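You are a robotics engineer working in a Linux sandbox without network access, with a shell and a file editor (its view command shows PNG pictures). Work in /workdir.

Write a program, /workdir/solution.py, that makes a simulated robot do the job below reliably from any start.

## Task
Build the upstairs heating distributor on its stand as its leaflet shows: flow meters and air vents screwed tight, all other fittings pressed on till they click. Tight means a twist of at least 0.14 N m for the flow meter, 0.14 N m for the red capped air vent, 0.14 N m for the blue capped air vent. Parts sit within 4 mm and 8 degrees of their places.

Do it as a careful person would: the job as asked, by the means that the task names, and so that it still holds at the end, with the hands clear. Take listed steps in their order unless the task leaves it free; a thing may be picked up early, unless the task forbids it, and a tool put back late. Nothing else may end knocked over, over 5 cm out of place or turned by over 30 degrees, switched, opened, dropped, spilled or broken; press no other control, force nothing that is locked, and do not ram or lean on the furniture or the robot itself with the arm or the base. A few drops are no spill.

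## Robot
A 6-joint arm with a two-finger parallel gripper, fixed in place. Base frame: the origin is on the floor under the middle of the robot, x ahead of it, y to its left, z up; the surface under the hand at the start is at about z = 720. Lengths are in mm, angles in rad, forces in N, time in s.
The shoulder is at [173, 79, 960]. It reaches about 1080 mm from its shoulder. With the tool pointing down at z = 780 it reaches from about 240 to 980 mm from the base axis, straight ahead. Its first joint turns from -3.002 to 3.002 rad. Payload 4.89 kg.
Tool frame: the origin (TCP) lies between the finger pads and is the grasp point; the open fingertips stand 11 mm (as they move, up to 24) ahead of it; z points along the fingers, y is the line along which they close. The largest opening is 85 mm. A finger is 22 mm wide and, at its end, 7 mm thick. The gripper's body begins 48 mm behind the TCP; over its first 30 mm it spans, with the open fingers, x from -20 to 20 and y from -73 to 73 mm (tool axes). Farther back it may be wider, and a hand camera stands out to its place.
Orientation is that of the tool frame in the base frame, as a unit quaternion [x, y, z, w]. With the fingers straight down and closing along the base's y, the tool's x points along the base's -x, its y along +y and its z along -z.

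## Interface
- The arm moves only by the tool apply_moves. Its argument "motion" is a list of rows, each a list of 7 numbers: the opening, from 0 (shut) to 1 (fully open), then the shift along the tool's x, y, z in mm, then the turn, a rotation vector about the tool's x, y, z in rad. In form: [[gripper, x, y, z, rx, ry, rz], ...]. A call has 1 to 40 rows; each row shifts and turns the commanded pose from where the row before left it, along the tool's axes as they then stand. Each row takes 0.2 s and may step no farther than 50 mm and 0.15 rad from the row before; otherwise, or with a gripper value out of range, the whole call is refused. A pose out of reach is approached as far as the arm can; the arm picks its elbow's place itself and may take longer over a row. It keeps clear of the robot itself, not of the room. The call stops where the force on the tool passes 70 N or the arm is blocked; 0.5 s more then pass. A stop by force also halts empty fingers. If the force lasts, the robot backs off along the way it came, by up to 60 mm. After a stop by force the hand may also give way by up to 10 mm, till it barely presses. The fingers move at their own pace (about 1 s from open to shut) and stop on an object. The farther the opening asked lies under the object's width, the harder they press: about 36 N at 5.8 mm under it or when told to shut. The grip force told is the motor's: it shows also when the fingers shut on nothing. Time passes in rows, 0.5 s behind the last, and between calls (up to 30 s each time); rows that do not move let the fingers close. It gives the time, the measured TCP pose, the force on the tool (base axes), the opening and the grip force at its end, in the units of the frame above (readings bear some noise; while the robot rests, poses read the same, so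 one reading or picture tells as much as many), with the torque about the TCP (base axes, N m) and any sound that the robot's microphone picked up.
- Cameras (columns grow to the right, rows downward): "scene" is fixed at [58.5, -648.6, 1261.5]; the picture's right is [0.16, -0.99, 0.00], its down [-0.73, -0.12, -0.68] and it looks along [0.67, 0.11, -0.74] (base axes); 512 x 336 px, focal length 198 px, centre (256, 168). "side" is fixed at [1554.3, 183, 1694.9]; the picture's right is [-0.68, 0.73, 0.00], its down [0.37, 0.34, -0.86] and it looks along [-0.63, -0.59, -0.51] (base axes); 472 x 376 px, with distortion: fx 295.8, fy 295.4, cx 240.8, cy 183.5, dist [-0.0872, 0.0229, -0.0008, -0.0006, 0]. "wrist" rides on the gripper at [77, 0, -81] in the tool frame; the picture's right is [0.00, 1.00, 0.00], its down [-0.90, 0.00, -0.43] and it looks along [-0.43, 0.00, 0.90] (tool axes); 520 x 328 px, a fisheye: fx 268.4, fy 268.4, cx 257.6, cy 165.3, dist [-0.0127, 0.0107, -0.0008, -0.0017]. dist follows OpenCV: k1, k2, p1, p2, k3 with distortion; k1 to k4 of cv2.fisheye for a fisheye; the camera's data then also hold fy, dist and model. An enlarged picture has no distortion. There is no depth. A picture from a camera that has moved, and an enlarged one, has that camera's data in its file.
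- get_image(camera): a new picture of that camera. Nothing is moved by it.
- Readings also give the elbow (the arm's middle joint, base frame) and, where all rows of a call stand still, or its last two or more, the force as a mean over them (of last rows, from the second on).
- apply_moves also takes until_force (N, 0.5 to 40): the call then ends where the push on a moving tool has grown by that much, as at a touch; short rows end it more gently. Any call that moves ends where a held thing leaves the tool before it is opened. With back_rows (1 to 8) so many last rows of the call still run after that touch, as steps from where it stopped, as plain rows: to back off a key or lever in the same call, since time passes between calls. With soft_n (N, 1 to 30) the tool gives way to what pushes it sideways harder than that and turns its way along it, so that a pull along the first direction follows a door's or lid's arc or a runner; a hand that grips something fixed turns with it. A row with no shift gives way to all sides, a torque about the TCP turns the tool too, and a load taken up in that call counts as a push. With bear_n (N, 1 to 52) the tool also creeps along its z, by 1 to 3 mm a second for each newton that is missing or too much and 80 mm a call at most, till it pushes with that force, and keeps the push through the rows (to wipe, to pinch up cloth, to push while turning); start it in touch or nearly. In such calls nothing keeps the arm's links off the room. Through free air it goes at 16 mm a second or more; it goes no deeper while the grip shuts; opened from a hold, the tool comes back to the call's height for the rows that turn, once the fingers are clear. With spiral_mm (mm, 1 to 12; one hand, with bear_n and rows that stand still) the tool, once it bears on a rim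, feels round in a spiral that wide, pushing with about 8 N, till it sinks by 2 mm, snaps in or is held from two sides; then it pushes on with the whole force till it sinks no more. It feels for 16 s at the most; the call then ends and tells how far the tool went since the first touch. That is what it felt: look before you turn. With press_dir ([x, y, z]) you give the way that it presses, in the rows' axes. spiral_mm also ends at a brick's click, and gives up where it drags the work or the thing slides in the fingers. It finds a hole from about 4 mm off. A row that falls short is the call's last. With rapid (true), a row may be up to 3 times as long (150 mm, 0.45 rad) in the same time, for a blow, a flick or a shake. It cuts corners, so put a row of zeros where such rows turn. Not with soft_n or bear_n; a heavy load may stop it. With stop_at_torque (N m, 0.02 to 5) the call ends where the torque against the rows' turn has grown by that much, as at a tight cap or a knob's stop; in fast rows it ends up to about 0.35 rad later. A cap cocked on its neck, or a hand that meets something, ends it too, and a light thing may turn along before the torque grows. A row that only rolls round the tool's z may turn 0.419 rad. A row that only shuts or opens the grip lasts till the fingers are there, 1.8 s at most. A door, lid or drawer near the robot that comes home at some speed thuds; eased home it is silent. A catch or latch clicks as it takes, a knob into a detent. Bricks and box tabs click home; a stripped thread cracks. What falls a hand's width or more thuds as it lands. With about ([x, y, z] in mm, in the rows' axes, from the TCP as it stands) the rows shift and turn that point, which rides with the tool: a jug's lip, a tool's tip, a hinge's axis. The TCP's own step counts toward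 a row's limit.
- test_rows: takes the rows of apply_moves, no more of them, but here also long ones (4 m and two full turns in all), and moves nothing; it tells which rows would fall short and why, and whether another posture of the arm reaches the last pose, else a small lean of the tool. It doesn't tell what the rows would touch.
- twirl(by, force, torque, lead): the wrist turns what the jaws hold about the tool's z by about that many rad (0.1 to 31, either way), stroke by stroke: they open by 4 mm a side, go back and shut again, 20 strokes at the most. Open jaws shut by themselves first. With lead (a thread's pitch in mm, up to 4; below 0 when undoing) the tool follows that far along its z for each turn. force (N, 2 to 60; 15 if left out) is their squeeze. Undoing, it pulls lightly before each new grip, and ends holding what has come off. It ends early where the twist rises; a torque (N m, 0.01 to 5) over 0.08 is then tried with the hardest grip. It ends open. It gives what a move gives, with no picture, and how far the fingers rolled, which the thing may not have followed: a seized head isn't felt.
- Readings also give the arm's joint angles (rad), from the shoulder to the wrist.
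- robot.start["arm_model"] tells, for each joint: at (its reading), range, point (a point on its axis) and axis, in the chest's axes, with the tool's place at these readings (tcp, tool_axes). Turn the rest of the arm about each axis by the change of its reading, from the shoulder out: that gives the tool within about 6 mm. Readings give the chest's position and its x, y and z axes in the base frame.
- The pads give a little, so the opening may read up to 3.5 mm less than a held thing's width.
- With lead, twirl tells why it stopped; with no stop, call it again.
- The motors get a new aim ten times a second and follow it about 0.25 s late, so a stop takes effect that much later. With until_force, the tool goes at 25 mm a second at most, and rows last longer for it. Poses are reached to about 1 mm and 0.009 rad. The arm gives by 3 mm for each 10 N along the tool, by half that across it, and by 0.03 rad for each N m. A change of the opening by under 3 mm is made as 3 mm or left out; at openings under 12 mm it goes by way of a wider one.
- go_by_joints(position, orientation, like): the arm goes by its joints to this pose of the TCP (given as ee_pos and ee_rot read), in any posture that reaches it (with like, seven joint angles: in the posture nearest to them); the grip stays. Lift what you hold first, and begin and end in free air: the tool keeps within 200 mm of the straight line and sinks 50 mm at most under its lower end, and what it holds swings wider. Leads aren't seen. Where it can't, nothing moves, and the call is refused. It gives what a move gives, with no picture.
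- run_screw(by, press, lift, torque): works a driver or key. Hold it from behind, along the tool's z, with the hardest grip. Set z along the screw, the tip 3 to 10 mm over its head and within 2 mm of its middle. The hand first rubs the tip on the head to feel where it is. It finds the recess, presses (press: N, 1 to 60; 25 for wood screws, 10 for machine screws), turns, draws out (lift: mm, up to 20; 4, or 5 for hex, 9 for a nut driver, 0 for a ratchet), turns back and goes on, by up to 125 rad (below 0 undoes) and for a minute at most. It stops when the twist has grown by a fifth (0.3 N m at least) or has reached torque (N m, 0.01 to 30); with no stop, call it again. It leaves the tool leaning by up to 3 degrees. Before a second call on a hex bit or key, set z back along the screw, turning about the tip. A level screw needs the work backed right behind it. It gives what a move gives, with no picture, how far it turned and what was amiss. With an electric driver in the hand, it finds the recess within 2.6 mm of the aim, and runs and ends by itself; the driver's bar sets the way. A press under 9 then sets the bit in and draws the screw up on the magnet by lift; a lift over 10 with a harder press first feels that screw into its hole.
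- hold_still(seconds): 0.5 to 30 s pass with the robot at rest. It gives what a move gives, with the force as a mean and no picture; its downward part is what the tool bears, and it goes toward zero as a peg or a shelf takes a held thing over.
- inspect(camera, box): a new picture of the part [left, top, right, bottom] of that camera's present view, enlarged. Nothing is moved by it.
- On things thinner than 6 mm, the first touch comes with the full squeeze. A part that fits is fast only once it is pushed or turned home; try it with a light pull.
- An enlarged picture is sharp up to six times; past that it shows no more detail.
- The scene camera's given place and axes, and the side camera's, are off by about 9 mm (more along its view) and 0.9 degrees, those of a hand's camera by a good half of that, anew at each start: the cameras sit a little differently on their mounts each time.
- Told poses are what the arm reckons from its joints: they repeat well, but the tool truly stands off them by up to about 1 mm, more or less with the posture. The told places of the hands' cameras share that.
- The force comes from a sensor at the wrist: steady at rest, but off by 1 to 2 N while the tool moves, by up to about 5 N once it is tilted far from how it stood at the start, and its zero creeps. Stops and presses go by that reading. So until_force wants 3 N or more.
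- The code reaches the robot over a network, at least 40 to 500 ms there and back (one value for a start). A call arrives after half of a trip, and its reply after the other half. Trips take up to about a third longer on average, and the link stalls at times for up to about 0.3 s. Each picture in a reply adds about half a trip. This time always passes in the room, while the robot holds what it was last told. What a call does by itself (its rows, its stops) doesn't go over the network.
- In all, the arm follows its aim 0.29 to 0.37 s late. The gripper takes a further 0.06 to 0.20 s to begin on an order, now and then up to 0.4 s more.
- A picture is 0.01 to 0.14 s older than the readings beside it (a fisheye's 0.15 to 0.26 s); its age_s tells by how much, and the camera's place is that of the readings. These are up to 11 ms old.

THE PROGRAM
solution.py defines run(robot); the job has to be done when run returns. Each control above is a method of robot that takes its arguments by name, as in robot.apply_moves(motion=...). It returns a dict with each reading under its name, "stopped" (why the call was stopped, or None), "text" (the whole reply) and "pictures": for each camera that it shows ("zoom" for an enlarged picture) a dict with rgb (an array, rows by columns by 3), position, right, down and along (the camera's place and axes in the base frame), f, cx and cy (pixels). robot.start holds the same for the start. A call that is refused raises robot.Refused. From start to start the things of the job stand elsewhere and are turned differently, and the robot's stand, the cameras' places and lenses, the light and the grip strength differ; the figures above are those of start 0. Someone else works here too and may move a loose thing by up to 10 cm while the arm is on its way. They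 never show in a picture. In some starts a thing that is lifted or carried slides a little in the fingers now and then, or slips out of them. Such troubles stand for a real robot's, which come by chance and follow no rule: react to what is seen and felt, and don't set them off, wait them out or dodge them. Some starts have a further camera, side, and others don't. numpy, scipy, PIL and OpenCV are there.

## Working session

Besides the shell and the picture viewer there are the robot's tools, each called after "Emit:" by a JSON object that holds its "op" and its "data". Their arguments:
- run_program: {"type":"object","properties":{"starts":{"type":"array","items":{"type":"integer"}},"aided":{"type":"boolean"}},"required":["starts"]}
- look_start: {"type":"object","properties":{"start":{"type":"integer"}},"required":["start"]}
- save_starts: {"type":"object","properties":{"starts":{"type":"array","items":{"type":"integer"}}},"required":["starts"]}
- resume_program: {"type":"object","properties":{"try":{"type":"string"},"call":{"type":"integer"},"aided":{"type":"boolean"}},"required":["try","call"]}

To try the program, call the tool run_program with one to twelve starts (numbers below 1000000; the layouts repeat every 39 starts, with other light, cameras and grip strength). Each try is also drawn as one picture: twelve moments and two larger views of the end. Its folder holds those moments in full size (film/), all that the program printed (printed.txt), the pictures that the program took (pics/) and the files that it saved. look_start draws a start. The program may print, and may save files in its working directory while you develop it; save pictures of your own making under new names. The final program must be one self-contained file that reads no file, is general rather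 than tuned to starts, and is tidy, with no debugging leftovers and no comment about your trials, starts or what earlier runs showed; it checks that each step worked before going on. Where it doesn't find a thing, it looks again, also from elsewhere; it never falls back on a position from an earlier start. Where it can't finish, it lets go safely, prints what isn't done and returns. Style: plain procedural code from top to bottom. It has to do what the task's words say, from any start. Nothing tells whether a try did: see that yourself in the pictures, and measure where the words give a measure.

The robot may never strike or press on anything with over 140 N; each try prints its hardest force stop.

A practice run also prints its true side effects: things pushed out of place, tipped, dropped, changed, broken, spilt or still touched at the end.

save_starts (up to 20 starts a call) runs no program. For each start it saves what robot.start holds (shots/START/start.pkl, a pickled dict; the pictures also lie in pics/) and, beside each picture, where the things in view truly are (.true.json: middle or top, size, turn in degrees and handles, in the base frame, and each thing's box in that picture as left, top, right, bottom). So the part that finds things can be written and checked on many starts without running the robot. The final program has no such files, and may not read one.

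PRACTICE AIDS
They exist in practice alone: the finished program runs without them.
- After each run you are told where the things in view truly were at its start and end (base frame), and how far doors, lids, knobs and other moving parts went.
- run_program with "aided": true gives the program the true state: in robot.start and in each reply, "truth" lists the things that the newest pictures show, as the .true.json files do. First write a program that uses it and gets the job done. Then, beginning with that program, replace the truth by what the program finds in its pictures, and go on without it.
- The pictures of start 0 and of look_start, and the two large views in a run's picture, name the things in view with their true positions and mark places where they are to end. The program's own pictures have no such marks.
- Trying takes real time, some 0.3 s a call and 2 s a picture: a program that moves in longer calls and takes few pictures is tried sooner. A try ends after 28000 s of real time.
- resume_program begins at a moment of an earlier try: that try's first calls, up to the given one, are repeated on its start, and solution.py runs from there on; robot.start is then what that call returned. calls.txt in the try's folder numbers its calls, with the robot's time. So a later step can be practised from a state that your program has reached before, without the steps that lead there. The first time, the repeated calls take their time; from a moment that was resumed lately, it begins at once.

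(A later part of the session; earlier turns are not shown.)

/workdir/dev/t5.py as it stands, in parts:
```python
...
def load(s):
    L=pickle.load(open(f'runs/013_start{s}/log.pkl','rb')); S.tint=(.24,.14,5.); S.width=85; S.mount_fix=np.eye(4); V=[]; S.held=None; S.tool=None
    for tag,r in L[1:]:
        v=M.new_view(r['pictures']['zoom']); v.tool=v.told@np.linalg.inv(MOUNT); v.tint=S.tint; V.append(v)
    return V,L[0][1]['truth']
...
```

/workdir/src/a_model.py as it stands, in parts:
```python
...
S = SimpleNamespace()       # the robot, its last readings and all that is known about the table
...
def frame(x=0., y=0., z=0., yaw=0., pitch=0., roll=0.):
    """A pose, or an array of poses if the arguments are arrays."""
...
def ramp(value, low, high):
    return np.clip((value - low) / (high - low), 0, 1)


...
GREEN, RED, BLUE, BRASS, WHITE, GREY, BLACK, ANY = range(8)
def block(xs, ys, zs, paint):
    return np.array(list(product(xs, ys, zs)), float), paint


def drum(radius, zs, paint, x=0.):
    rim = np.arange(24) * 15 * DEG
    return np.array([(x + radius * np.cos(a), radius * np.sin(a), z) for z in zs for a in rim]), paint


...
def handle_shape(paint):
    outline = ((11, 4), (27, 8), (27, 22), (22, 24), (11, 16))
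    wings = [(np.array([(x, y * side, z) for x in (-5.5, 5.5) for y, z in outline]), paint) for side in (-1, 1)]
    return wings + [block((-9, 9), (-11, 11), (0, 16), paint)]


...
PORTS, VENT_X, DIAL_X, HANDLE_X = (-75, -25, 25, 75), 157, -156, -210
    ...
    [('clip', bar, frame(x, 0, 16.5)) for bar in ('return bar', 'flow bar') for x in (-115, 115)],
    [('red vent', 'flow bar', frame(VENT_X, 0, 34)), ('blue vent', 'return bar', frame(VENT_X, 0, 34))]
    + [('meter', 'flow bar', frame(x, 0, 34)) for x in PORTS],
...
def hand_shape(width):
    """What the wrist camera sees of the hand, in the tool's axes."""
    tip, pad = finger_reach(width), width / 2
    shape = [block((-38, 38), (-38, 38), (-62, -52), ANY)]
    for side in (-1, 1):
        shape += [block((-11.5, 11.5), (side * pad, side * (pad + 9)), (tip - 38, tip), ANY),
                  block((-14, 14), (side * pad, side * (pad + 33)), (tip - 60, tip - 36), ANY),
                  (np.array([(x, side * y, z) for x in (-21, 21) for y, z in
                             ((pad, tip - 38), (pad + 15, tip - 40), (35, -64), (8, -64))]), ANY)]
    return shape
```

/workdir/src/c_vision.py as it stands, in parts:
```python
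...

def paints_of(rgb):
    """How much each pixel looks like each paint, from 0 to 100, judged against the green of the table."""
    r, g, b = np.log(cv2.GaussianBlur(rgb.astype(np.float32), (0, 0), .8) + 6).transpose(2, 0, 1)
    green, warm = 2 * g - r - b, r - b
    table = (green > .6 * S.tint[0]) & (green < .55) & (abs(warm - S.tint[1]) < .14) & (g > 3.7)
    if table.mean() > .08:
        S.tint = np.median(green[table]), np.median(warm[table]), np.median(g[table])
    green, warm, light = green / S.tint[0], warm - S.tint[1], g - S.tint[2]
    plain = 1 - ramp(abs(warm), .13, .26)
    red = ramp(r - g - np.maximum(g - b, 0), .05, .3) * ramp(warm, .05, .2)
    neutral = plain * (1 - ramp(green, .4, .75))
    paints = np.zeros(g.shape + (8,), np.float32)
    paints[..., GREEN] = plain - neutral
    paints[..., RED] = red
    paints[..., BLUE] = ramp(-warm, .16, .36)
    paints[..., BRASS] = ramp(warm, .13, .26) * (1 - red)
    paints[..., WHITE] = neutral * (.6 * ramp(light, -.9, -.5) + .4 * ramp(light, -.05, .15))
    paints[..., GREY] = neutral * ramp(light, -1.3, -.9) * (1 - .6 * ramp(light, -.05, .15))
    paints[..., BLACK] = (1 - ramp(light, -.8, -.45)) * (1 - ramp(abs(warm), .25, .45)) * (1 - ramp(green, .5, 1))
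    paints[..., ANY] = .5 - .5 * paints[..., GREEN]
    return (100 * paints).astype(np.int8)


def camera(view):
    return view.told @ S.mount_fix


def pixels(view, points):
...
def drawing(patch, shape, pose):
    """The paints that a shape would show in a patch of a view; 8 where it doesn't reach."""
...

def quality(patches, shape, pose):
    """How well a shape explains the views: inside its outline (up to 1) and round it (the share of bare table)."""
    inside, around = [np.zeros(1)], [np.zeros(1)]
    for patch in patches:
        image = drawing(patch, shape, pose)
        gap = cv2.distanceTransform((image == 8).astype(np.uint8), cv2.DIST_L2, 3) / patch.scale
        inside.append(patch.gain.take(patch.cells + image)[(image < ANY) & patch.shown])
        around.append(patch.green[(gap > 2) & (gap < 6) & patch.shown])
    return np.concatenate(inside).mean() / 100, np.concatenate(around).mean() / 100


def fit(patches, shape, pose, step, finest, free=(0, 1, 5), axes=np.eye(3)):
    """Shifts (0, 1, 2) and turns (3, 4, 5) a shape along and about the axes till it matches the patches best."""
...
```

View /workdir/view/a.png

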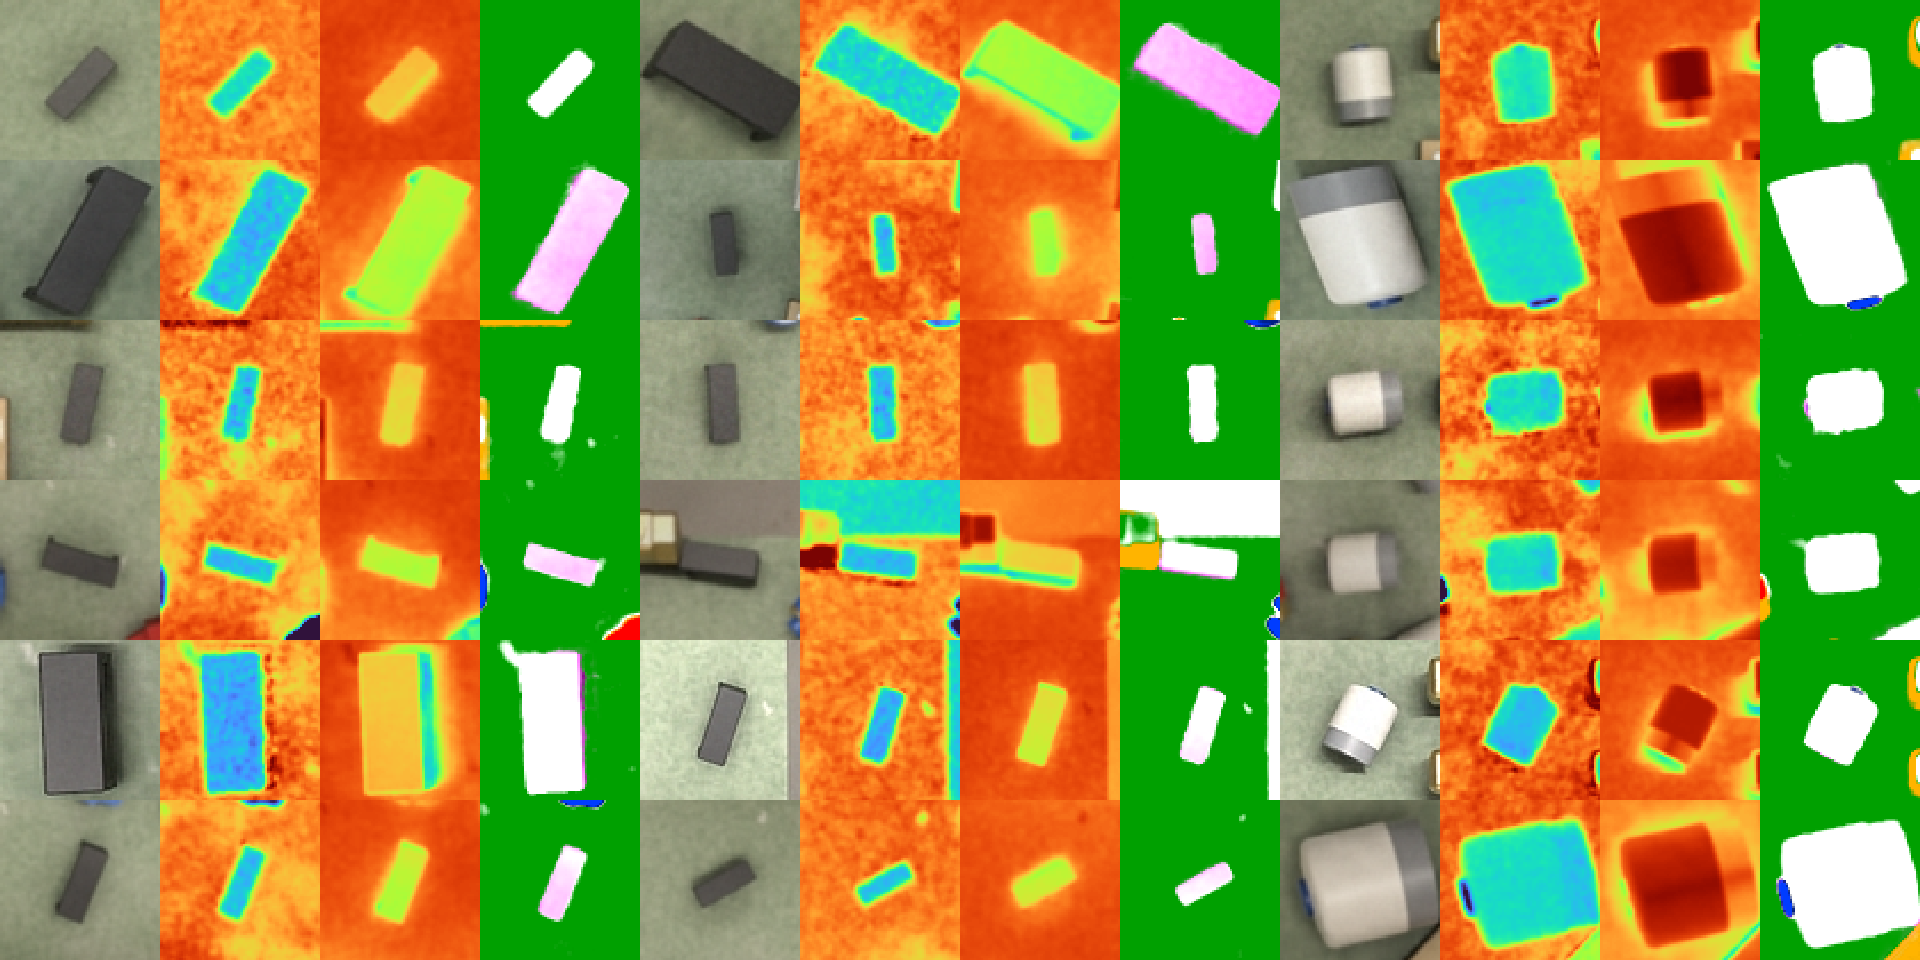

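```bash
cd /workdir; python - <<'EOF'
import pickle,numpy as np
d=pickle.load(open('shots/0/start.pkl','rb'))
print(d.keys()); print(d['arm_model']); print(d['text'])
EOF
cat runs/011_start18/printed.txt | cut -c1-420 | tail -30; tail -30 runs/011_start18/solution.py
```

```text
dict_keys(['stopped', 'text', 't', 'ee_pos', 'ee_rot', 'ft_force', 'torque', 'width', 'finger_force', 'joint angles', 'elbow', 'chest position', 'chest axes', 'pictures', 'arm_model'])
{'at': [-0.95941, 0.16127, 0.0, 1.62089, 1.78216, 1.56992, -0.96063], 'range': [[-2.96706, 2.96706], [-1.65806, 1.95477], [0.0, 0.0], [0.03491, 2.86234], [-1.15192, 4.76475], [-2.96706, 2.96706], [-3.05433, 3.05433]], 'point': [[60.0, 0.0, 0.0], [173.0, 79.2, 0.0], [173.0, 79.2, 0.0], [104.9, -51.9, 419.5], [324.9, -365.7, 337.2], [428.9, -292.8, 337.2], [486.4, -374.6, 237.2]], 'axis': [[0.0, 0.0, 1.0], [0.8188, 0.574, 0.0], [0.0, 0.0, 0.0], [0.8188, 0.574, 0.0], [-0.8188, -0.574, 0.0], [-0.574, 0.8188, 0.0], [0.0007, 0.0005, -1.0]], 'slides': [False, False, False, False, False, False, False], 'tcp': [486.5, -374.6, 95.2], 'tool_axes': [[-1.0, -0.0012, -0.0007], [-0.0012, 1.0, 0.0005], [0.0007, 0.0005, -1.0]]}
t: 0.0
ee_pos: [486.5, -374.5, 1055.1]
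ee_rot: [-0.001, 1.0, 0.0, 0.0]
ft_force: [0.0, 0.0, 0.0]
torque: [0.0, 0.0, 0.0]
width: 85.1
finger_force: 0.1
joint angles: [-0.96, 0.161, 0.0, 1.621, 1.782, 1.569, -0.96]
elbow: [104.9, -52.2, 1379.1]
chest position: [0.1, -0.0, 960.1]
chest axes: [[1.0, 0.0, 0.0], [0.0, 1.0, 0.0], [0.0, 0.0, 1.0]]
twirl t 258.4 p [755.3, -74.2, 866.7] F [-0.09, 0.0, -0.39] T [0.02, -0.02, -0.01] w 38.1 0.0  ['fingers rolled: 3.997', 'strokes: 3']
-0.012
   truth flow meter [755.0, -75.0, 848.0] -24.0 0
twirl t 281.4 p [755.1, -74.0, 870.8] F [0.06, 0.06, 0.57] T [0.08, -0.14, -0.03] w 14.9 44.0 STOP ['fingers rolled: 2.618', 'strokes: 2', 'stopped: the grip shut on nothing']
-0.553
   truth flow meter [755.0, -74.0, 847.0] -174.0 0
{'stopped': 'the grip shut on nothing', 't': 281.4, 'ee_pos': [755.1, -74.0, 870.8], 'ee_rot': [-0.128, 0.992, -0.005, 0.004], 'ft_force': [-0.9, 0.1, -0.4], 'mean force': [0.06, 0.06, 0.57], 'torque': [0.08, -0.14, -0.03], 'width': 14.9, 'finger_force': 44.0, 'joint angles': [-0.297, 0.613, 0.0, 1.484, 2.107, 1.576, -0.553], 'elbow': [295.9, -65.1, 1308.1], 'chest position': [-0.0, 0.0, 960.0], 'chest axes': [[1.0, 
down t 290.0 p [559.7, 215.5, 757.0] F [-0.6, 0.0, -0.2] T [0.01, -0.08, 0.02] w 55.5 0.1  []
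grip t 291.7 p [559.7, 215.5, 757.2] F [-0.4, -0.17, -0.04] T [-0.02, 0.01, 0.02] w 37.5 44.1  []
touch t 302.7 p [664.7, 56.5, 831.9] F [-0.7, -0.1, -0.7] T [0.03, -0.09, 0.0] w 37.5 43.7 STOP []
[665.1         55.9        820.89275445]
push t 304.2 p [665.4, 56.2, 830.3] F [0.2, 0.7, 1.9] T [0.07, 0.0, 0.0] w 37.5 43.8  []
push t 305.7 p [665.3, 56.3, 829.7] F [-0.6, 0.7, 3.7] T [0.06, -0.04, 0.0] w 37.5 43.7  []
push t 307.2 p [665.3, 56.3, 827.1] F [-0.3, 1.1, 4.5] T [-0.04, 0.03, 0.0] w 37.5 43.8  []
push t 308.7 p [665.3, 56.5, 826.3] F [-1.0, 0.9, 6.8] T [0.04, 0.0, 0.01] w 37.5 44.0  []
push t 310.1 p [665.4, 56.3, 825.6] F [-2.0, 0.9, 9.8] T [0.07, -0.01, 0.0] w 37.5 43.3  []
push t 311.6 p [665.5, 56.6, 824.5] F [-2.8, 1.1, 13.5] T [0.05, 0.02, 0.0] w 37.5 44.0  []
push t 313.1 p [665.5, 56.4, 821.6] F [-1.7, 3.7, 10.5] T [0.04, -0.03, -0.02] w 37.5 43.8  ['heard: snap']
push t 314.6 p [665.5, 56.4, 821.6] F [-2.5, 3.9, 14.7] T [0.0, 0.04, 0.0] w 37.5 43.4  []

O=np.array([710.1,-100.1,720]); ex=np.array([0,-1.,0]); ey=np.array([1.,0,0])
def W(x,y,z): return O+x*ex+y*ey+z*Z
def up(z): return line(np.r_[S.p[:2],z],S.R)
def over(p,R,z=900):
    if S.p[2]<z: up(z)
    go(np.r_[p[:2],z],R)
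def snap(box=(130,130,390,328)):
    time.sleep(.4); return S.robot.inspect(camera='wrist',box=list(box))
def still(n=3,**kw): return note(S.robot.apply_moves(motion=[[S.g,0,0,0,0,0,0]]*n,**kw),bool(kw))
def ext(cam,P,h):
    c=S.cams[cam]; d=np.array(P)-c['position']; u=c['cx']+c['f']*(d@c['right'])/(d@c['along']); v=c['cy']+c['f']*(d@c['down'])/(d@c['along'])
    S.robot.inspect(camera=cam,box=[int(u-h),int(v-h),int(u+h),int(v+h)])
S.cams={'scene':dict(position=np.array([1428.0,1554.7,1952.9]),right=np.array([-0.9965,0.083,0.0]),down=np.array([0.0369,0.4432,-0.8956]),along=np.array([-0.0743,-0.8926,-0.4448]),f=383.,cx=256,cy=168)}
def tip(w): return 11+np.sqrt(57.5**2-(37-(85-w)/2)**2)-44
def run(robot):
    note(robot.hold_still(seconds=.5)); S.robot=robot; S.g=38/85
    q=W(-25,45,0)
    for k in range(5):
        r=note(robot.twirl(by=4,force=15,torque=.2,lead=2.5)); brief(r,'twirl'); print(r['joint angles'][-1]); snap((190,130,330,270)); tru('flow meter',q)
        if r['fingers rolled']<3.5: break
    print({k:v for k,v in r.items() if k not in ('truth','text','pictures')})
    up(950)
    # gauge
    g=np.array([559.7,215.2,720]); R=ori(180); p=g+(15+tip(38))*Z; S.g=55/85; over(p,R,900); line(p+40*Z,R); brief(line(p,R,until_force=6),'down'); brief(grip(0),'grip'); up(860); snap()
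    R=ori(90); q=W(-156,-45,63+15+tip(38)); over(q,R,880); line(q+22*Z,R); snap(); brief(line(q,R,step=2,until_force=4),'touch'); print(q)
    for k in range(8):
        brief(line(S.p-2*Z,R,step=1),'push')
        if S.r['ft_force'][2]>25: break
    snap(); grip(55); up(900)
```

```bash
cd /workdir; cat runs/010_start18/printed.txt | cut -c1-520 | tail -24; tail -22 runs/010_start18/solution.py; cat runs/009_start18/printed.txt | cut -c1-420 | tail -24
```

```text
set t 154.5 p [678.7, -429.4, 759.4] F [-0.8, -0.6, -0.5] T [-0.1, -0.37, 0.14] w 25.7 43.8 STOP []
[ 678.27250576 -429.06522834  745.4188697 ]
open t 156.0 p [678.7, -429.1, 759.3] F [-1.25, -0.24, -2.71] T [-0.06, -0.5, 0.11] w 45.3 0.0  []
   truth flow meter [691.0, -430.0, 749.0] 175.0 0
[ 690.1 -430.1  720. ]
down t 172.0 p [690.1, -430.1, 760.8] F [0.1, 0.1, -0.4] T [-0.02, 0.02, 0.0] w 45.3 0.1  []
grip t 173.7 p [690.1, -430.1, 760.7] F [-0.19, -0.08, -0.01] T [0.0, -0.04, 0.0] w 25.7 44.3  []
touch t 184.2 p [756.2, -75.6, 869.8] F [-0.2, -0.1, 0.6] T [0.02, -0.01, 0.0] w 25.7 44.2 STOP []
[755.1        -75.1        856.00877125]
twirl t 227.8 p [755.7, -74.2, 867.3] F [-0.07, 0.27, -0.29] T [-0.05, -0.02, 0.0] w 38.1 0.0  ['fingers rolled: 12.008', 'strokes: 5']
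   truth flow meter [755.0, -74.0, 849.0] -155.0 0
def W(x,y,z): return O+x*ex+y*ey+z*Z
def up(z): return line(np.r_[S.p[:2],z],S.R)
def over(p,R,z=900):
    if S.p[2]<z: up(z)
    go(np.r_[p[:2],z],R)
def snap(box=(130,130,390,328)):
    time.sleep(.4); return S.robot.inspect(camera='wrist',box=list(box))
def still(n=3,**kw): return note(S.robot.apply_moves(motion=[[S.g,0,0,0,0,0,0]]*n,**kw),bool(kw))
def ext(cam,P,h):
    c=S.cams[cam]; d=np.array(P)-c['position']; u=c['cx']+c['f']*(d@c['right'])/(d@c['along']); v=c['cy']+c['f']*(d@c['down'])/(d@c['along'])
    S.robot.inspect(camera=cam,box=[int(u-h),int(v-h),int(u+h),int(v+h)])
S.cams={'scene':dict(position=np.array([1428.0,1554.7,1952.9]),right=np.array([-0.9965,0.083,0.0]),down=np.array([0.0369,0.4432,-0.8956]),along=np.array([-0.0743,-0.8926,-0.4448]),f=383.,cx=256,cy=168)}
def tip(w): return 11+np.sqrt(57.5**2-(37-(85-w)/2)**2)-44
def run(robot):
    note(robot.hold_still(seconds=.5)); S.robot=robot; S.g=0
    up(900)
    R=ori(-5,58); b=W(330,-20,0); p=b+18*Z-R[:,2]*14
    over(p,R,900); line(p+12*Z,R); ext('scene',S.p+30*Z,25); brief(line(p-4*Z,R,step=2,until_force=4),'set'); print(p); brief(grip(45),'open'); line(S.p-40*R[:,2],R); up(880)
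    view(b+25*Z,190,180,0); snap((200,110,320,230)); t=tru('flow meter',b); print(b)
    R=ori(180); p=b+(17+tip(26))*Z; over(p,R,860); line(p+40*Z,R); brief(line(p,R,until_force=6),'down'); brief(grip(0),'grip'); up(900); snap()
    q=W(-25,45,95+17+tip(26)); over(q,R,920); line(q+22*Z,R); snap(); brief(line(q,R,step=2,until_force=4),'touch'); print(q); snap()
    brief(note(robot.twirl(by=12,force=15,torque=.2,lead=2)),'twirl'); snap(); tru('flow meter',q)
push t 120.9 p [755.3, 14.9, 825.2] F [-0.9, 0.5, 4.2] T [-0.03, -0.04, -0.01] w 54.2 41.8  []
push t 122.4 p [755.5, 14.9, 825.2] F [-1.9, 0.8, 8.5] T [-0.04, -0.02, 0.0] w 54.2 42.5  []
push t 123.9 p [755.7, 15.0, 825.1] F [-3.3, 0.8, 12.7] T [0.01, -0.02, 0.0] w 54.2 42.5  []
push t 125.4 p [755.2, 15.4, 824.1] F [-5.7, 3.5, 18.0] T [-0.01, -0.16, -0.02] w 54.2 42.4  ['heard: snap']
push t 126.9 p [755.2, 15.4, 824.1] F [-5.3, 3.1, 21.5] T [0.05, -0.05, 0.0] w 54.2 43.0  []
down t 139.5 p [639.1, -391.5, 745.7] F [-0.1, 2.6, 1.0] T [-0.27, -0.14, 0.14] w 45.6 0.2  []
grip t 141.2 p [639.2, -391.3, 746.1] F [-0.11, 2.97, 1.85] T [-0.26, -0.16, 0.16] w 25.7 44.5  []
Traceback (most recent call last):
  File "solution.py", line 100, in run
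    over(p,R,860); line(p+12*Z,R); ext('scene',S.p+30*Z,25); brief(line(p-4*Z,R,step=2,until_force=4),'set'); print(p); brief(grip(45),'open'); line(S.p-40*R[:,2],R); up(880)
    ~~~~^^^^^^^^^
  File "solution.py", line 77, in over
    go(np.r_[p[:2],z],R)
    ~~^^^^^^^^^^^^^^^^^^
  File "solution.py", line 56, in go
    P=[(S.p+(p-S.p)*k/n,fk(q0+(q-q0)*k/n)[1]) for k in range(n+1)]
                               ~^~~
TypeError: unsupported operand type(s) for -: 'NoneType' and 'float'
```

```bash
cd /workdir; python - <<'EOF'
import re
p='src/a_model.py'; s=open(p).read()
s=s.replace("""    outline = ((11, 4), (27, 8), (27, 22), (22, 24), (11, 16))
    wings = [(np.array([(x, y * side, z) for x in (-5.5, 5.5) for y, z in outline]), paint) for side in (-1, 1)]
    return wings + [block((-9, 9), (-11, 11), (0, 16), paint)]""","""    wing = ((11, 3), (27, 8.4), (27, 22.2), (22, 24), (11, 16))
    wings = [(np.array([(x, y * side, z) for x in (-4.5, 4.5) for y, z in wing]), paint) for side in (-1, 1)]
    return wings + [block((-9.5, 9.5), (-11, 11), (0, 16), paint)]""")
s=s.replace("""    [('red vent', 'flow bar', frame(VENT_X, 0, 34)), ('blue vent', 'return bar', frame(VENT_X, 0, 34))]""","""    [('blue vent', 'return bar', frame(VENT_X, 0, 34)), ('red vent', 'flow bar', frame(VENT_X, 0, 34))]""")
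s=s.replace("""    shape = [block((-38, 38), (-38, 38), (-62, -52), ANY)]""","""    shape = [block((-21, 21), (-38, 38), (-62, -48), ANY), drum(39, (-100, -60), ANY)]""")
open(p,'w').write(s)
p='src/c_vision.py'; s=open(p).read()
a=s.index('def paints_of'); b=s.index('def camera(')
s=s[:a]+'''def paints_of(rgb):
    """How much each pixel looks like each paint, from 0 to 100, judged against the green of the table near it."""
    r, g, b = np.log(cv2.GaussianBlur(rgb.astype(np.float32), (0, 0), .8) + 6).transpose(2, 0, 1)
    green, warm = 2 * g - r - b, r - b
    table = (green > .6 * S.tint[0]) & (green < .55) & (abs(warm - S.tint[1]) < .14) & (g > 3.7)
    if table.mean() > .08:
        S.tint = np.median(green[table]), np.median(warm[table]), np.median(g[table])
    level = (cv2.blur(g * table, (61, 61)) + .02 * S.tint[2]) / (cv2.blur(table.astype(np.float32), (61, 61)) + .02)
    green, warm, light = green / S.tint[0], warm - S.tint[1], g - level
    plain = 1 - ramp(abs(warm), .13, .26)
    red = ramp(r - g - np.maximum(g - b, 0), .05, .3) * ramp(warm, .05, .2)
    neutral = plain * (1 - ramp(green, .4, .75))
    dark = (1 - ramp(light, -1.05, -.7)) * (1 - ramp(abs(warm), .25, .45))
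    paints = np.zeros(g.shape + (8,), np.float32)
    paints[..., GREEN] = (plain - neutral) * (1 - dark) * (1 - ramp(light, .25, .4))
    paints[..., RED] = red
    paints[..., BLUE] = ramp(-warm, .16, .36)
    paints[..., BRASS] = ramp(warm, .13, .26) * (1 - red)
    paints[..., WHITE] = np.maximum(neutral * (.6 * ramp(light, -.7, -.3) + .4 * ramp(light, 0, .2)),
                                    plain * ramp(light, .25, .4))
    paints[..., GREY] = neutral * ramp(light, -1.2, -.8) * (1 - .6 * ramp(light, 0, .2))
    paints[..., BLACK] = np.maximum(neutral * (1 - ramp(light, -.35, -.1)), dark)
    paints[..., ANY] = .5 - .5 * paints[..., GREEN]
    return (100 * paints).astype(np.int8)


'''+s[b:]
s=s.replace('''def quality(patches, shape, pose):
    """How well a shape explains the views: inside its outline (up to 1) and round it (the share of bare table)."""
    inside, around = [np.zeros(1)], [np.zeros(1)]
    for patch in patches:
        image = drawing(patch, shape, pose)
        gap = cv2.distanceTransform((image == 8).astype(np.uint8), cv2.DIST_L2, 3) / patch.scale
        inside.append(patch.gain.take(patch.cells + image)[(image < ANY) & patch.shown])
        around.append(patch.green[(gap > 2) & (gap < 6) & patch.shown])
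    return np.concatenate(inside).mean() / 100, np.concatenate(around).mean() / 100
''','''def quality(patches, shape, pose):
    """How well a shape explains the views: inside its outline (up to 1) and round it (the share of bare table)."""
    inside, around, area = [np.zeros(1)], [np.zeros(1)], 0
    for patch in patches:
        image = drawing(patch, shape, pose)
        gap = cv2.distanceTransform((image == 8).astype(np.uint8), cv2.DIST_L2, 3) / patch.scale
        inside.append(patch.gain.take(patch.cells + image)[(image < ANY) & patch.shown])
        around.append(patch.green[(gap > 2) & (gap < 6) & patch.shown])
        area += (image < ANY).sum()
    inside, around = np.concatenate(inside), np.concatenate(around)
    return inside.sum() / max(len(inside), area / 2) / 100, around.mean() / 100
''')
open(p,'w').write(s)
EOF
python dev/t3.py 13 26 15 1
```

```text
13 tint [0.24 0.18 4.96] t 0.06377696990966797
calib 0.28362040705704 [0.01 6.2  7.52] t 4.394606351852417
t 7.671478986740112
stand [12.17  5.44  0.  ] 0.39 (np.float64(0.6648241637780345), np.float64(0.5725781593132362))
stand [0.33 0.13 0.  ] 0.03 (np.float64(0.8941685865041618), np.float64(0.9718964839141038))
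t 8.8097243309021
t 23.298141717910767
  unused actuator [ 597. -116.   20.] 1316 [0.47 0.44]
  unused actuator [ 738. -117.   20.] 1149 [0.38 0.4 ]
  unused clip [ 560. -109.   12.] 923 [0.45 0.35]
  unused red handle [ 454. -213.   12.] 684 [0.51 0.72]
  unused red handle [ 454. -143.   12.] 658 [0.52 0.74]
  flow bar     zz  1.00  err [ 0.   0.6 -0.5] yaw -0.3
  return bar   zz  1.00  err [-1.2  1.2 -0.5] yaw -0.4
  clip         zz  1.00 (1286, array([0.77, 0.94])) err [1.8 1.6 0.5] yaw 1.6
  clip         zz  1.00 (1063, array([0.74, 0.93])) err [1.  3.2 0.5] yaw -1.1
  clip         zz  1.00 (1326, array([0.65, 1.  ])) err [0.9 1.2 0.5] yaw -0.9
  clip         zz  1.00 (879, array([0.56, 1.  ])) err [-0.6  1.3  0.5] yaw -3.0
  blue vent    zz  0.00 (880, array([0.48, 0.67])) err [1.1 0.4 0. ] yaw -0.7
  red vent     zz  0.00 (1380, array([0.81, 0.97])) err [0.8 0.8 0. ] yaw -1.8
  meter        zz  0.00 (943, array([0.77, 0.98])) err [0.  0.3 0. ] yaw 0.2
  meter        zz  0.00 (845, array([0.75, 0.99])) err [-0.3  0.1  0. ] yaw 0.5
  meter        zz  0.00 (844, array([0.66, 0.93])) err [-0.   1.1  0. ] yaw 1.3
  meter        zz  0.00 (718, array([0.61, 0.95])) err [-0.7  1.4  0. ] yaw 2.2
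  actuator     zz  0.00 (1871, array([0.78, 0.97])) err [ 0.4 -0.1  0. ] yaw 1.0
  actuator     zz  0.00 (2109, array([0.83, 0.9 ])) err [0.3 1.9 0. ] yaw -2.8
  actuator     zz  0.00 (1759, array([0.69, 0.97])) err [-0.3 -0.8  0. ] yaw -0.5
  actuator     zz  0.00 (1666, array([0.66, 0.97])) err [ 0.8 -0.3  0. ] yaw 0.5
  blue handle  zz  0.00 (1164, array([0.93, 0.83])) 
  red handle   zz -1.00 (803, array([0.74, 0.61])) 
  blue dial    zz  1.00 (774, array([0.49, 0.95])) 
  red dial     zz  1.00 (1056, array([0.73, 0.65])) 
26 tint [0.21 0.11 5.2 ] t 0.0740971565246582
calib 0.3565511553284499 [-4.86 -6.89  0.04] t 3.646134614944458
t 7.586493968963623
stand [ 8.03 -2.46  0.  ] 1.06 (np.float64(0.7111817093103542), np.float64(0.7420182827032853))
stand [-0.72  0.64  0.  ] 0.11 (np.float64(0.8682030632391827), np.float64(0.9923053258220464))
t 8.72453784942627
t 22.814461708068848
  unused actuator [495. 224.  20.] 1960 [0.82 0.35]
  unused actuator [710. 221.  20.] 1907 [0.77 0.37]
  unused actuator [ 600. -117.   20.] 1417 [0.45 0.49]
  unused actuator [ 741. -117.   20.] 1018 [0.32 0.39]
  unused clip [ 559. -109.   12.] 866 [0.47 0.34]
  unused red dial [294. 162.  14.] 794 [0.56 0.31]
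  unused red handle [ 453. -212.   12.] 700 [0.54 0.7 ]
  unused clip [ 564. -170.   12.] 665 [0.33 0.38]
  unused red handle [ 454. -145.   12.] 651 [0.53 0.74]
  flow bar     zz  1.00  err [-0.8 -0.3 -0.8] yaw -0.1
  return bar   zz  1.00  err [-1.   0.9  0.5] yaw -0.5
  clip         zz  1.00 (1040, array([0.64, 1.  ])) err [0.1 1.3 0.5] yaw 1.2
  clip         zz  1.00 (971, array([0.6, 1. ])) err [-0.6  0.5  0.5] yaw 0.2
  clip         zz  1.00 (899, array([0.59, 0.99])) err [ 0.5 -1.5  0.5] yaw -0.5
  clip         zz  1.00 (840, array([0.46, 0.96])) err [-0.   1.6  0.5] yaw 0.6
  blue vent    zz  0.00 (672, array([0.42, 0.96])) err [ 0.1 -0.3  0. ] yaw -2.0
  red vent     zz  0.00 (1226, array([0.72, 0.93])) err [ 0.3 -0.1  0. ] yaw 1.2
  meter        zz  0.00 (798, array([0.71, 0.98])) err [ 0.7 -0.2  0. ] yaw -0.1
  meter        zz  0.00 (766, array([0.69, 0.95])) err [0.4 1.  0. ] yaw -0.2
  meter        zz  0.00 (740, array([0.6 , 0.97])) err [0.3 0.3 0. ] yaw 0.4
  meter        zz  0.00 (706, array([0.59, 0.89])) err [-0.2  0.1  0. ] yaw -0.6
  actuator     zz  0.00 (1903, array([0.77, 0.93])) err [0.3 0.1 0. ] yaw -0.7
  actuator     zz  0.00 (1599, array([0.67, 0.96])) err [-0.4  1.   0. ] yaw 1.2
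  actuator     zz  0.00 (1710, array([0.71, 0.91])) err [0.4 1.5 0. ] yaw 0.6
  actuator     zz  0.00 (1739, array([0.68, 0.88])) err [-0.8 -1.   0. ] yaw 2.3
  blue handle  zz  1.00 (1153, array([0.82, 0.86])) 
  red handle   zz  0.00 (1018, array([0.84, 0.73])) 
  blue dial    zz  1.00 (1523, array([0.85, 0.99])) 
  red dial     zz  1.00 (1248, array([0.83, 0.93])) 
15 tint [0.23 0.18 5.03] t 0.05044221878051758
calib 0.3022573241212105 [-1.38 -2.64 -3.1 ] t 2.377412796020508
t 5.844756126403809
stand [-1.8  2.4  0. ] 0.77 (np.float64(0.8336278768105972), np.float64(0.8998983329903273))
stand [0.23 0.02 0.  ] 0.05 (np.float64(0.8815451976511705), np.float64(0.9940580063368267))
t 6.8934173583984375
t 18.603423357009888
  unused actuator [ 600. -116.   20.] 1358 [0.48 0.5 ]
  unused actuator [ 738. -116.   20.] 1247 [0.39 0.39]
  unused clip [ 559. -109.   12.] 957 [0.52 0.36]
  unused red handle [-337.   64.   12.] 888 [0.75 0.42]
  unused red handle [ 454. -211.   12.] 711 [0.54 0.69]
  unused clip [ 565. -171.   12.] 678 [0.33 0.36]
  flow bar     zz  1.00  err [0.  0.4 2.5] yaw 0.0
  return bar   zz  1.00  err [ 0.6  0.5 10.2] yaw -1.1
  clip         zz  1.00 (1307, array([0.82, 0.92])) err [1.6 4.7 0.5] yaw -0.4
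  clip         zz  1.00 (797, array([0.55, 1.  ])) err [-1.8  1.5  0.5] yaw -1.2
  clip         zz  1.00 (778, array([0.51, 0.99])) err [0.7 0.4 0.5] yaw 4.0
  clip         zz  1.00 (955, array([0.56, 0.9 ])) err [-1.8  1.6  0.5] yaw -1.8
  blue vent    zz  0.00 (651, array([0.38, 0.98])) err [0.4 0.4 0. ] yaw 0.1
  red vent     zz  0.00 (1253, array([0.77, 0.76])) err [-0.6 -0.7  0. ] yaw 0.9
  meter        zz  0.00 (853, array([0.71, 0.99])) err [0.7 0.9 0. ] yaw -1.4
  meter        zz  0.00 (865, array([0.72, 0.92])) err [ 1.2 -0.1  0. ] yaw -0.4
  meter        zz  0.00 (843, array([0.71, 0.89])) err [0.8 0.6 0. ] yaw 1.4
  meter        zz  0.00 (707, array([0.6 , 0.94])) err [1.  0.7 0. ] yaw -1.0
  actuator     zz  0.00 (1955, array([0.79, 0.92])) err [1.3 1.8 0. ] yaw -1.0
  actuator     zz  0.00 (1709, array([0.73, 0.96])) err [-0.2  0.2  0. ] yaw 0.0
  actuator     zz  0.00 (1677, array([0.69, 0.96])) err [-0.6  0.3  0. ] yaw 1.5
  actuator     zz  0.00 (2077, array([0.81, 0.35])) err [-2.4  5.   0. ] yaw -167.2
  blue handle  zz  0.00 (1335, array([0.95, 0.94])) 
  red handle   zz  1.00 (656, array([0.53, 0.7 ])) 
  blue dial    zz  1.00 (1181, array([0.71, 0.97])) 
  red dial     zz  1.00 (937, array([0.64, 0.63])) 
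1 tint [0.27 0.18 4.98] t 0.050455570220947266
calib 0.3030224707328964 [-3.75  4.17  4.87] t 3.003770112991333
t 6.3465917110443115
stand [5.25 0.46 0.  ] -0.13 (np.float64(0.826956170143943), np.float64(0.8748933742524394))
stand [-0.23  0.82  0.  ] -0.02 (np.float64(0.8984767815382066), np.float64(0.9704307108705101))
t 7.402583122253418
t 20.280495405197144
  unused actuator [ 598. -114.   20.] 1125 [0.4  0.46]
  unused red handle [-447.  206.   12.] 974 [0.81 0.41]
  unused red dial [-191.  201.   14.] 931 [0.64 0.35]
  unused clip [689.  64.  12.] 814 [0.3  0.44]
  unused clip [ 561. -108.   12.] 799 [0.41 0.35]
  unused red handle [ 453. -143.   12.] 617 [0.5  0.74]
  flow bar     zz  1.00  err [-0.8  0.4 -0.2] yaw -0.2
  return bar   zz  1.00  err [-0.7  0.2 -0.8] yaw -0.3
  clip         zz -1.00 (1162, array([0.71, 1.  ])) err [-1.9  3.2  0.5] yaw -0.4
  clip         zz  1.00 (1084, array([0.6, 1. ])) err [0.6 1.  0.5] yaw -1.9
  clip         zz  1.00 (866, array([0.53, 1.  ])) err [0.7 0.2 0.5] yaw -2.0
  clip         zz  1.00 (636, array([0.4, 1. ])) err [0.7 0.7 0.5] yaw 0.4
  blue vent    zz  0.00 (1120, array([0.51, 0.55])) err [-0.4  0.1  0. ] yaw 0.7
  red vent     zz  0.00 (1178, array([0.67, 0.91])) err [-0.5  1.1  0. ] yaw -0.4
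  meter        zz  0.00 (1007, array([0.76, 0.95])) err [ 0.8 -0.8  0. ] yaw 0.8
  meter        zz  0.00 (838, array([0.72, 0.96])) err [0.3 0.4 0. ] yaw -0.9
  meter        zz  0.00 (619, array([0.61, 0.98])) err [0.  0.5 0. ] yaw -1.2
  meter        zz  0.00 (672, array([0.63, 0.93])) err [0.6 0.2 0. ] yaw -2.7
  actuator     zz  0.00 (1761, array([0.72, 0.97])) err [0.6 1.3 0. ] yaw -3.0
  actuator     zz  0.00 (1543, array([0.69, 0.96])) err [-0.5  0.2  0. ] yaw -7.0
  actuator     zz  0.00 (1653, array([0.69, 0.94])) err [-0.2 -0.6  0. ] yaw -4.5
  actuator     zz  0.00 (1709, array([0.67, 0.86])) err [1.6 0.1 0. ] yaw -0.1
  blue handle  zz  0.00 (1176, array([0.95, 0.9 ])) 
  red handle   zz  1.00 (656, array([0.5 , 0.76])) 
  blue dial    zz  1.00 (1012, array([0.68, 0.96])) 
  red dial     zz  1.00 (1154, array([0.73, 0.88])) 
```

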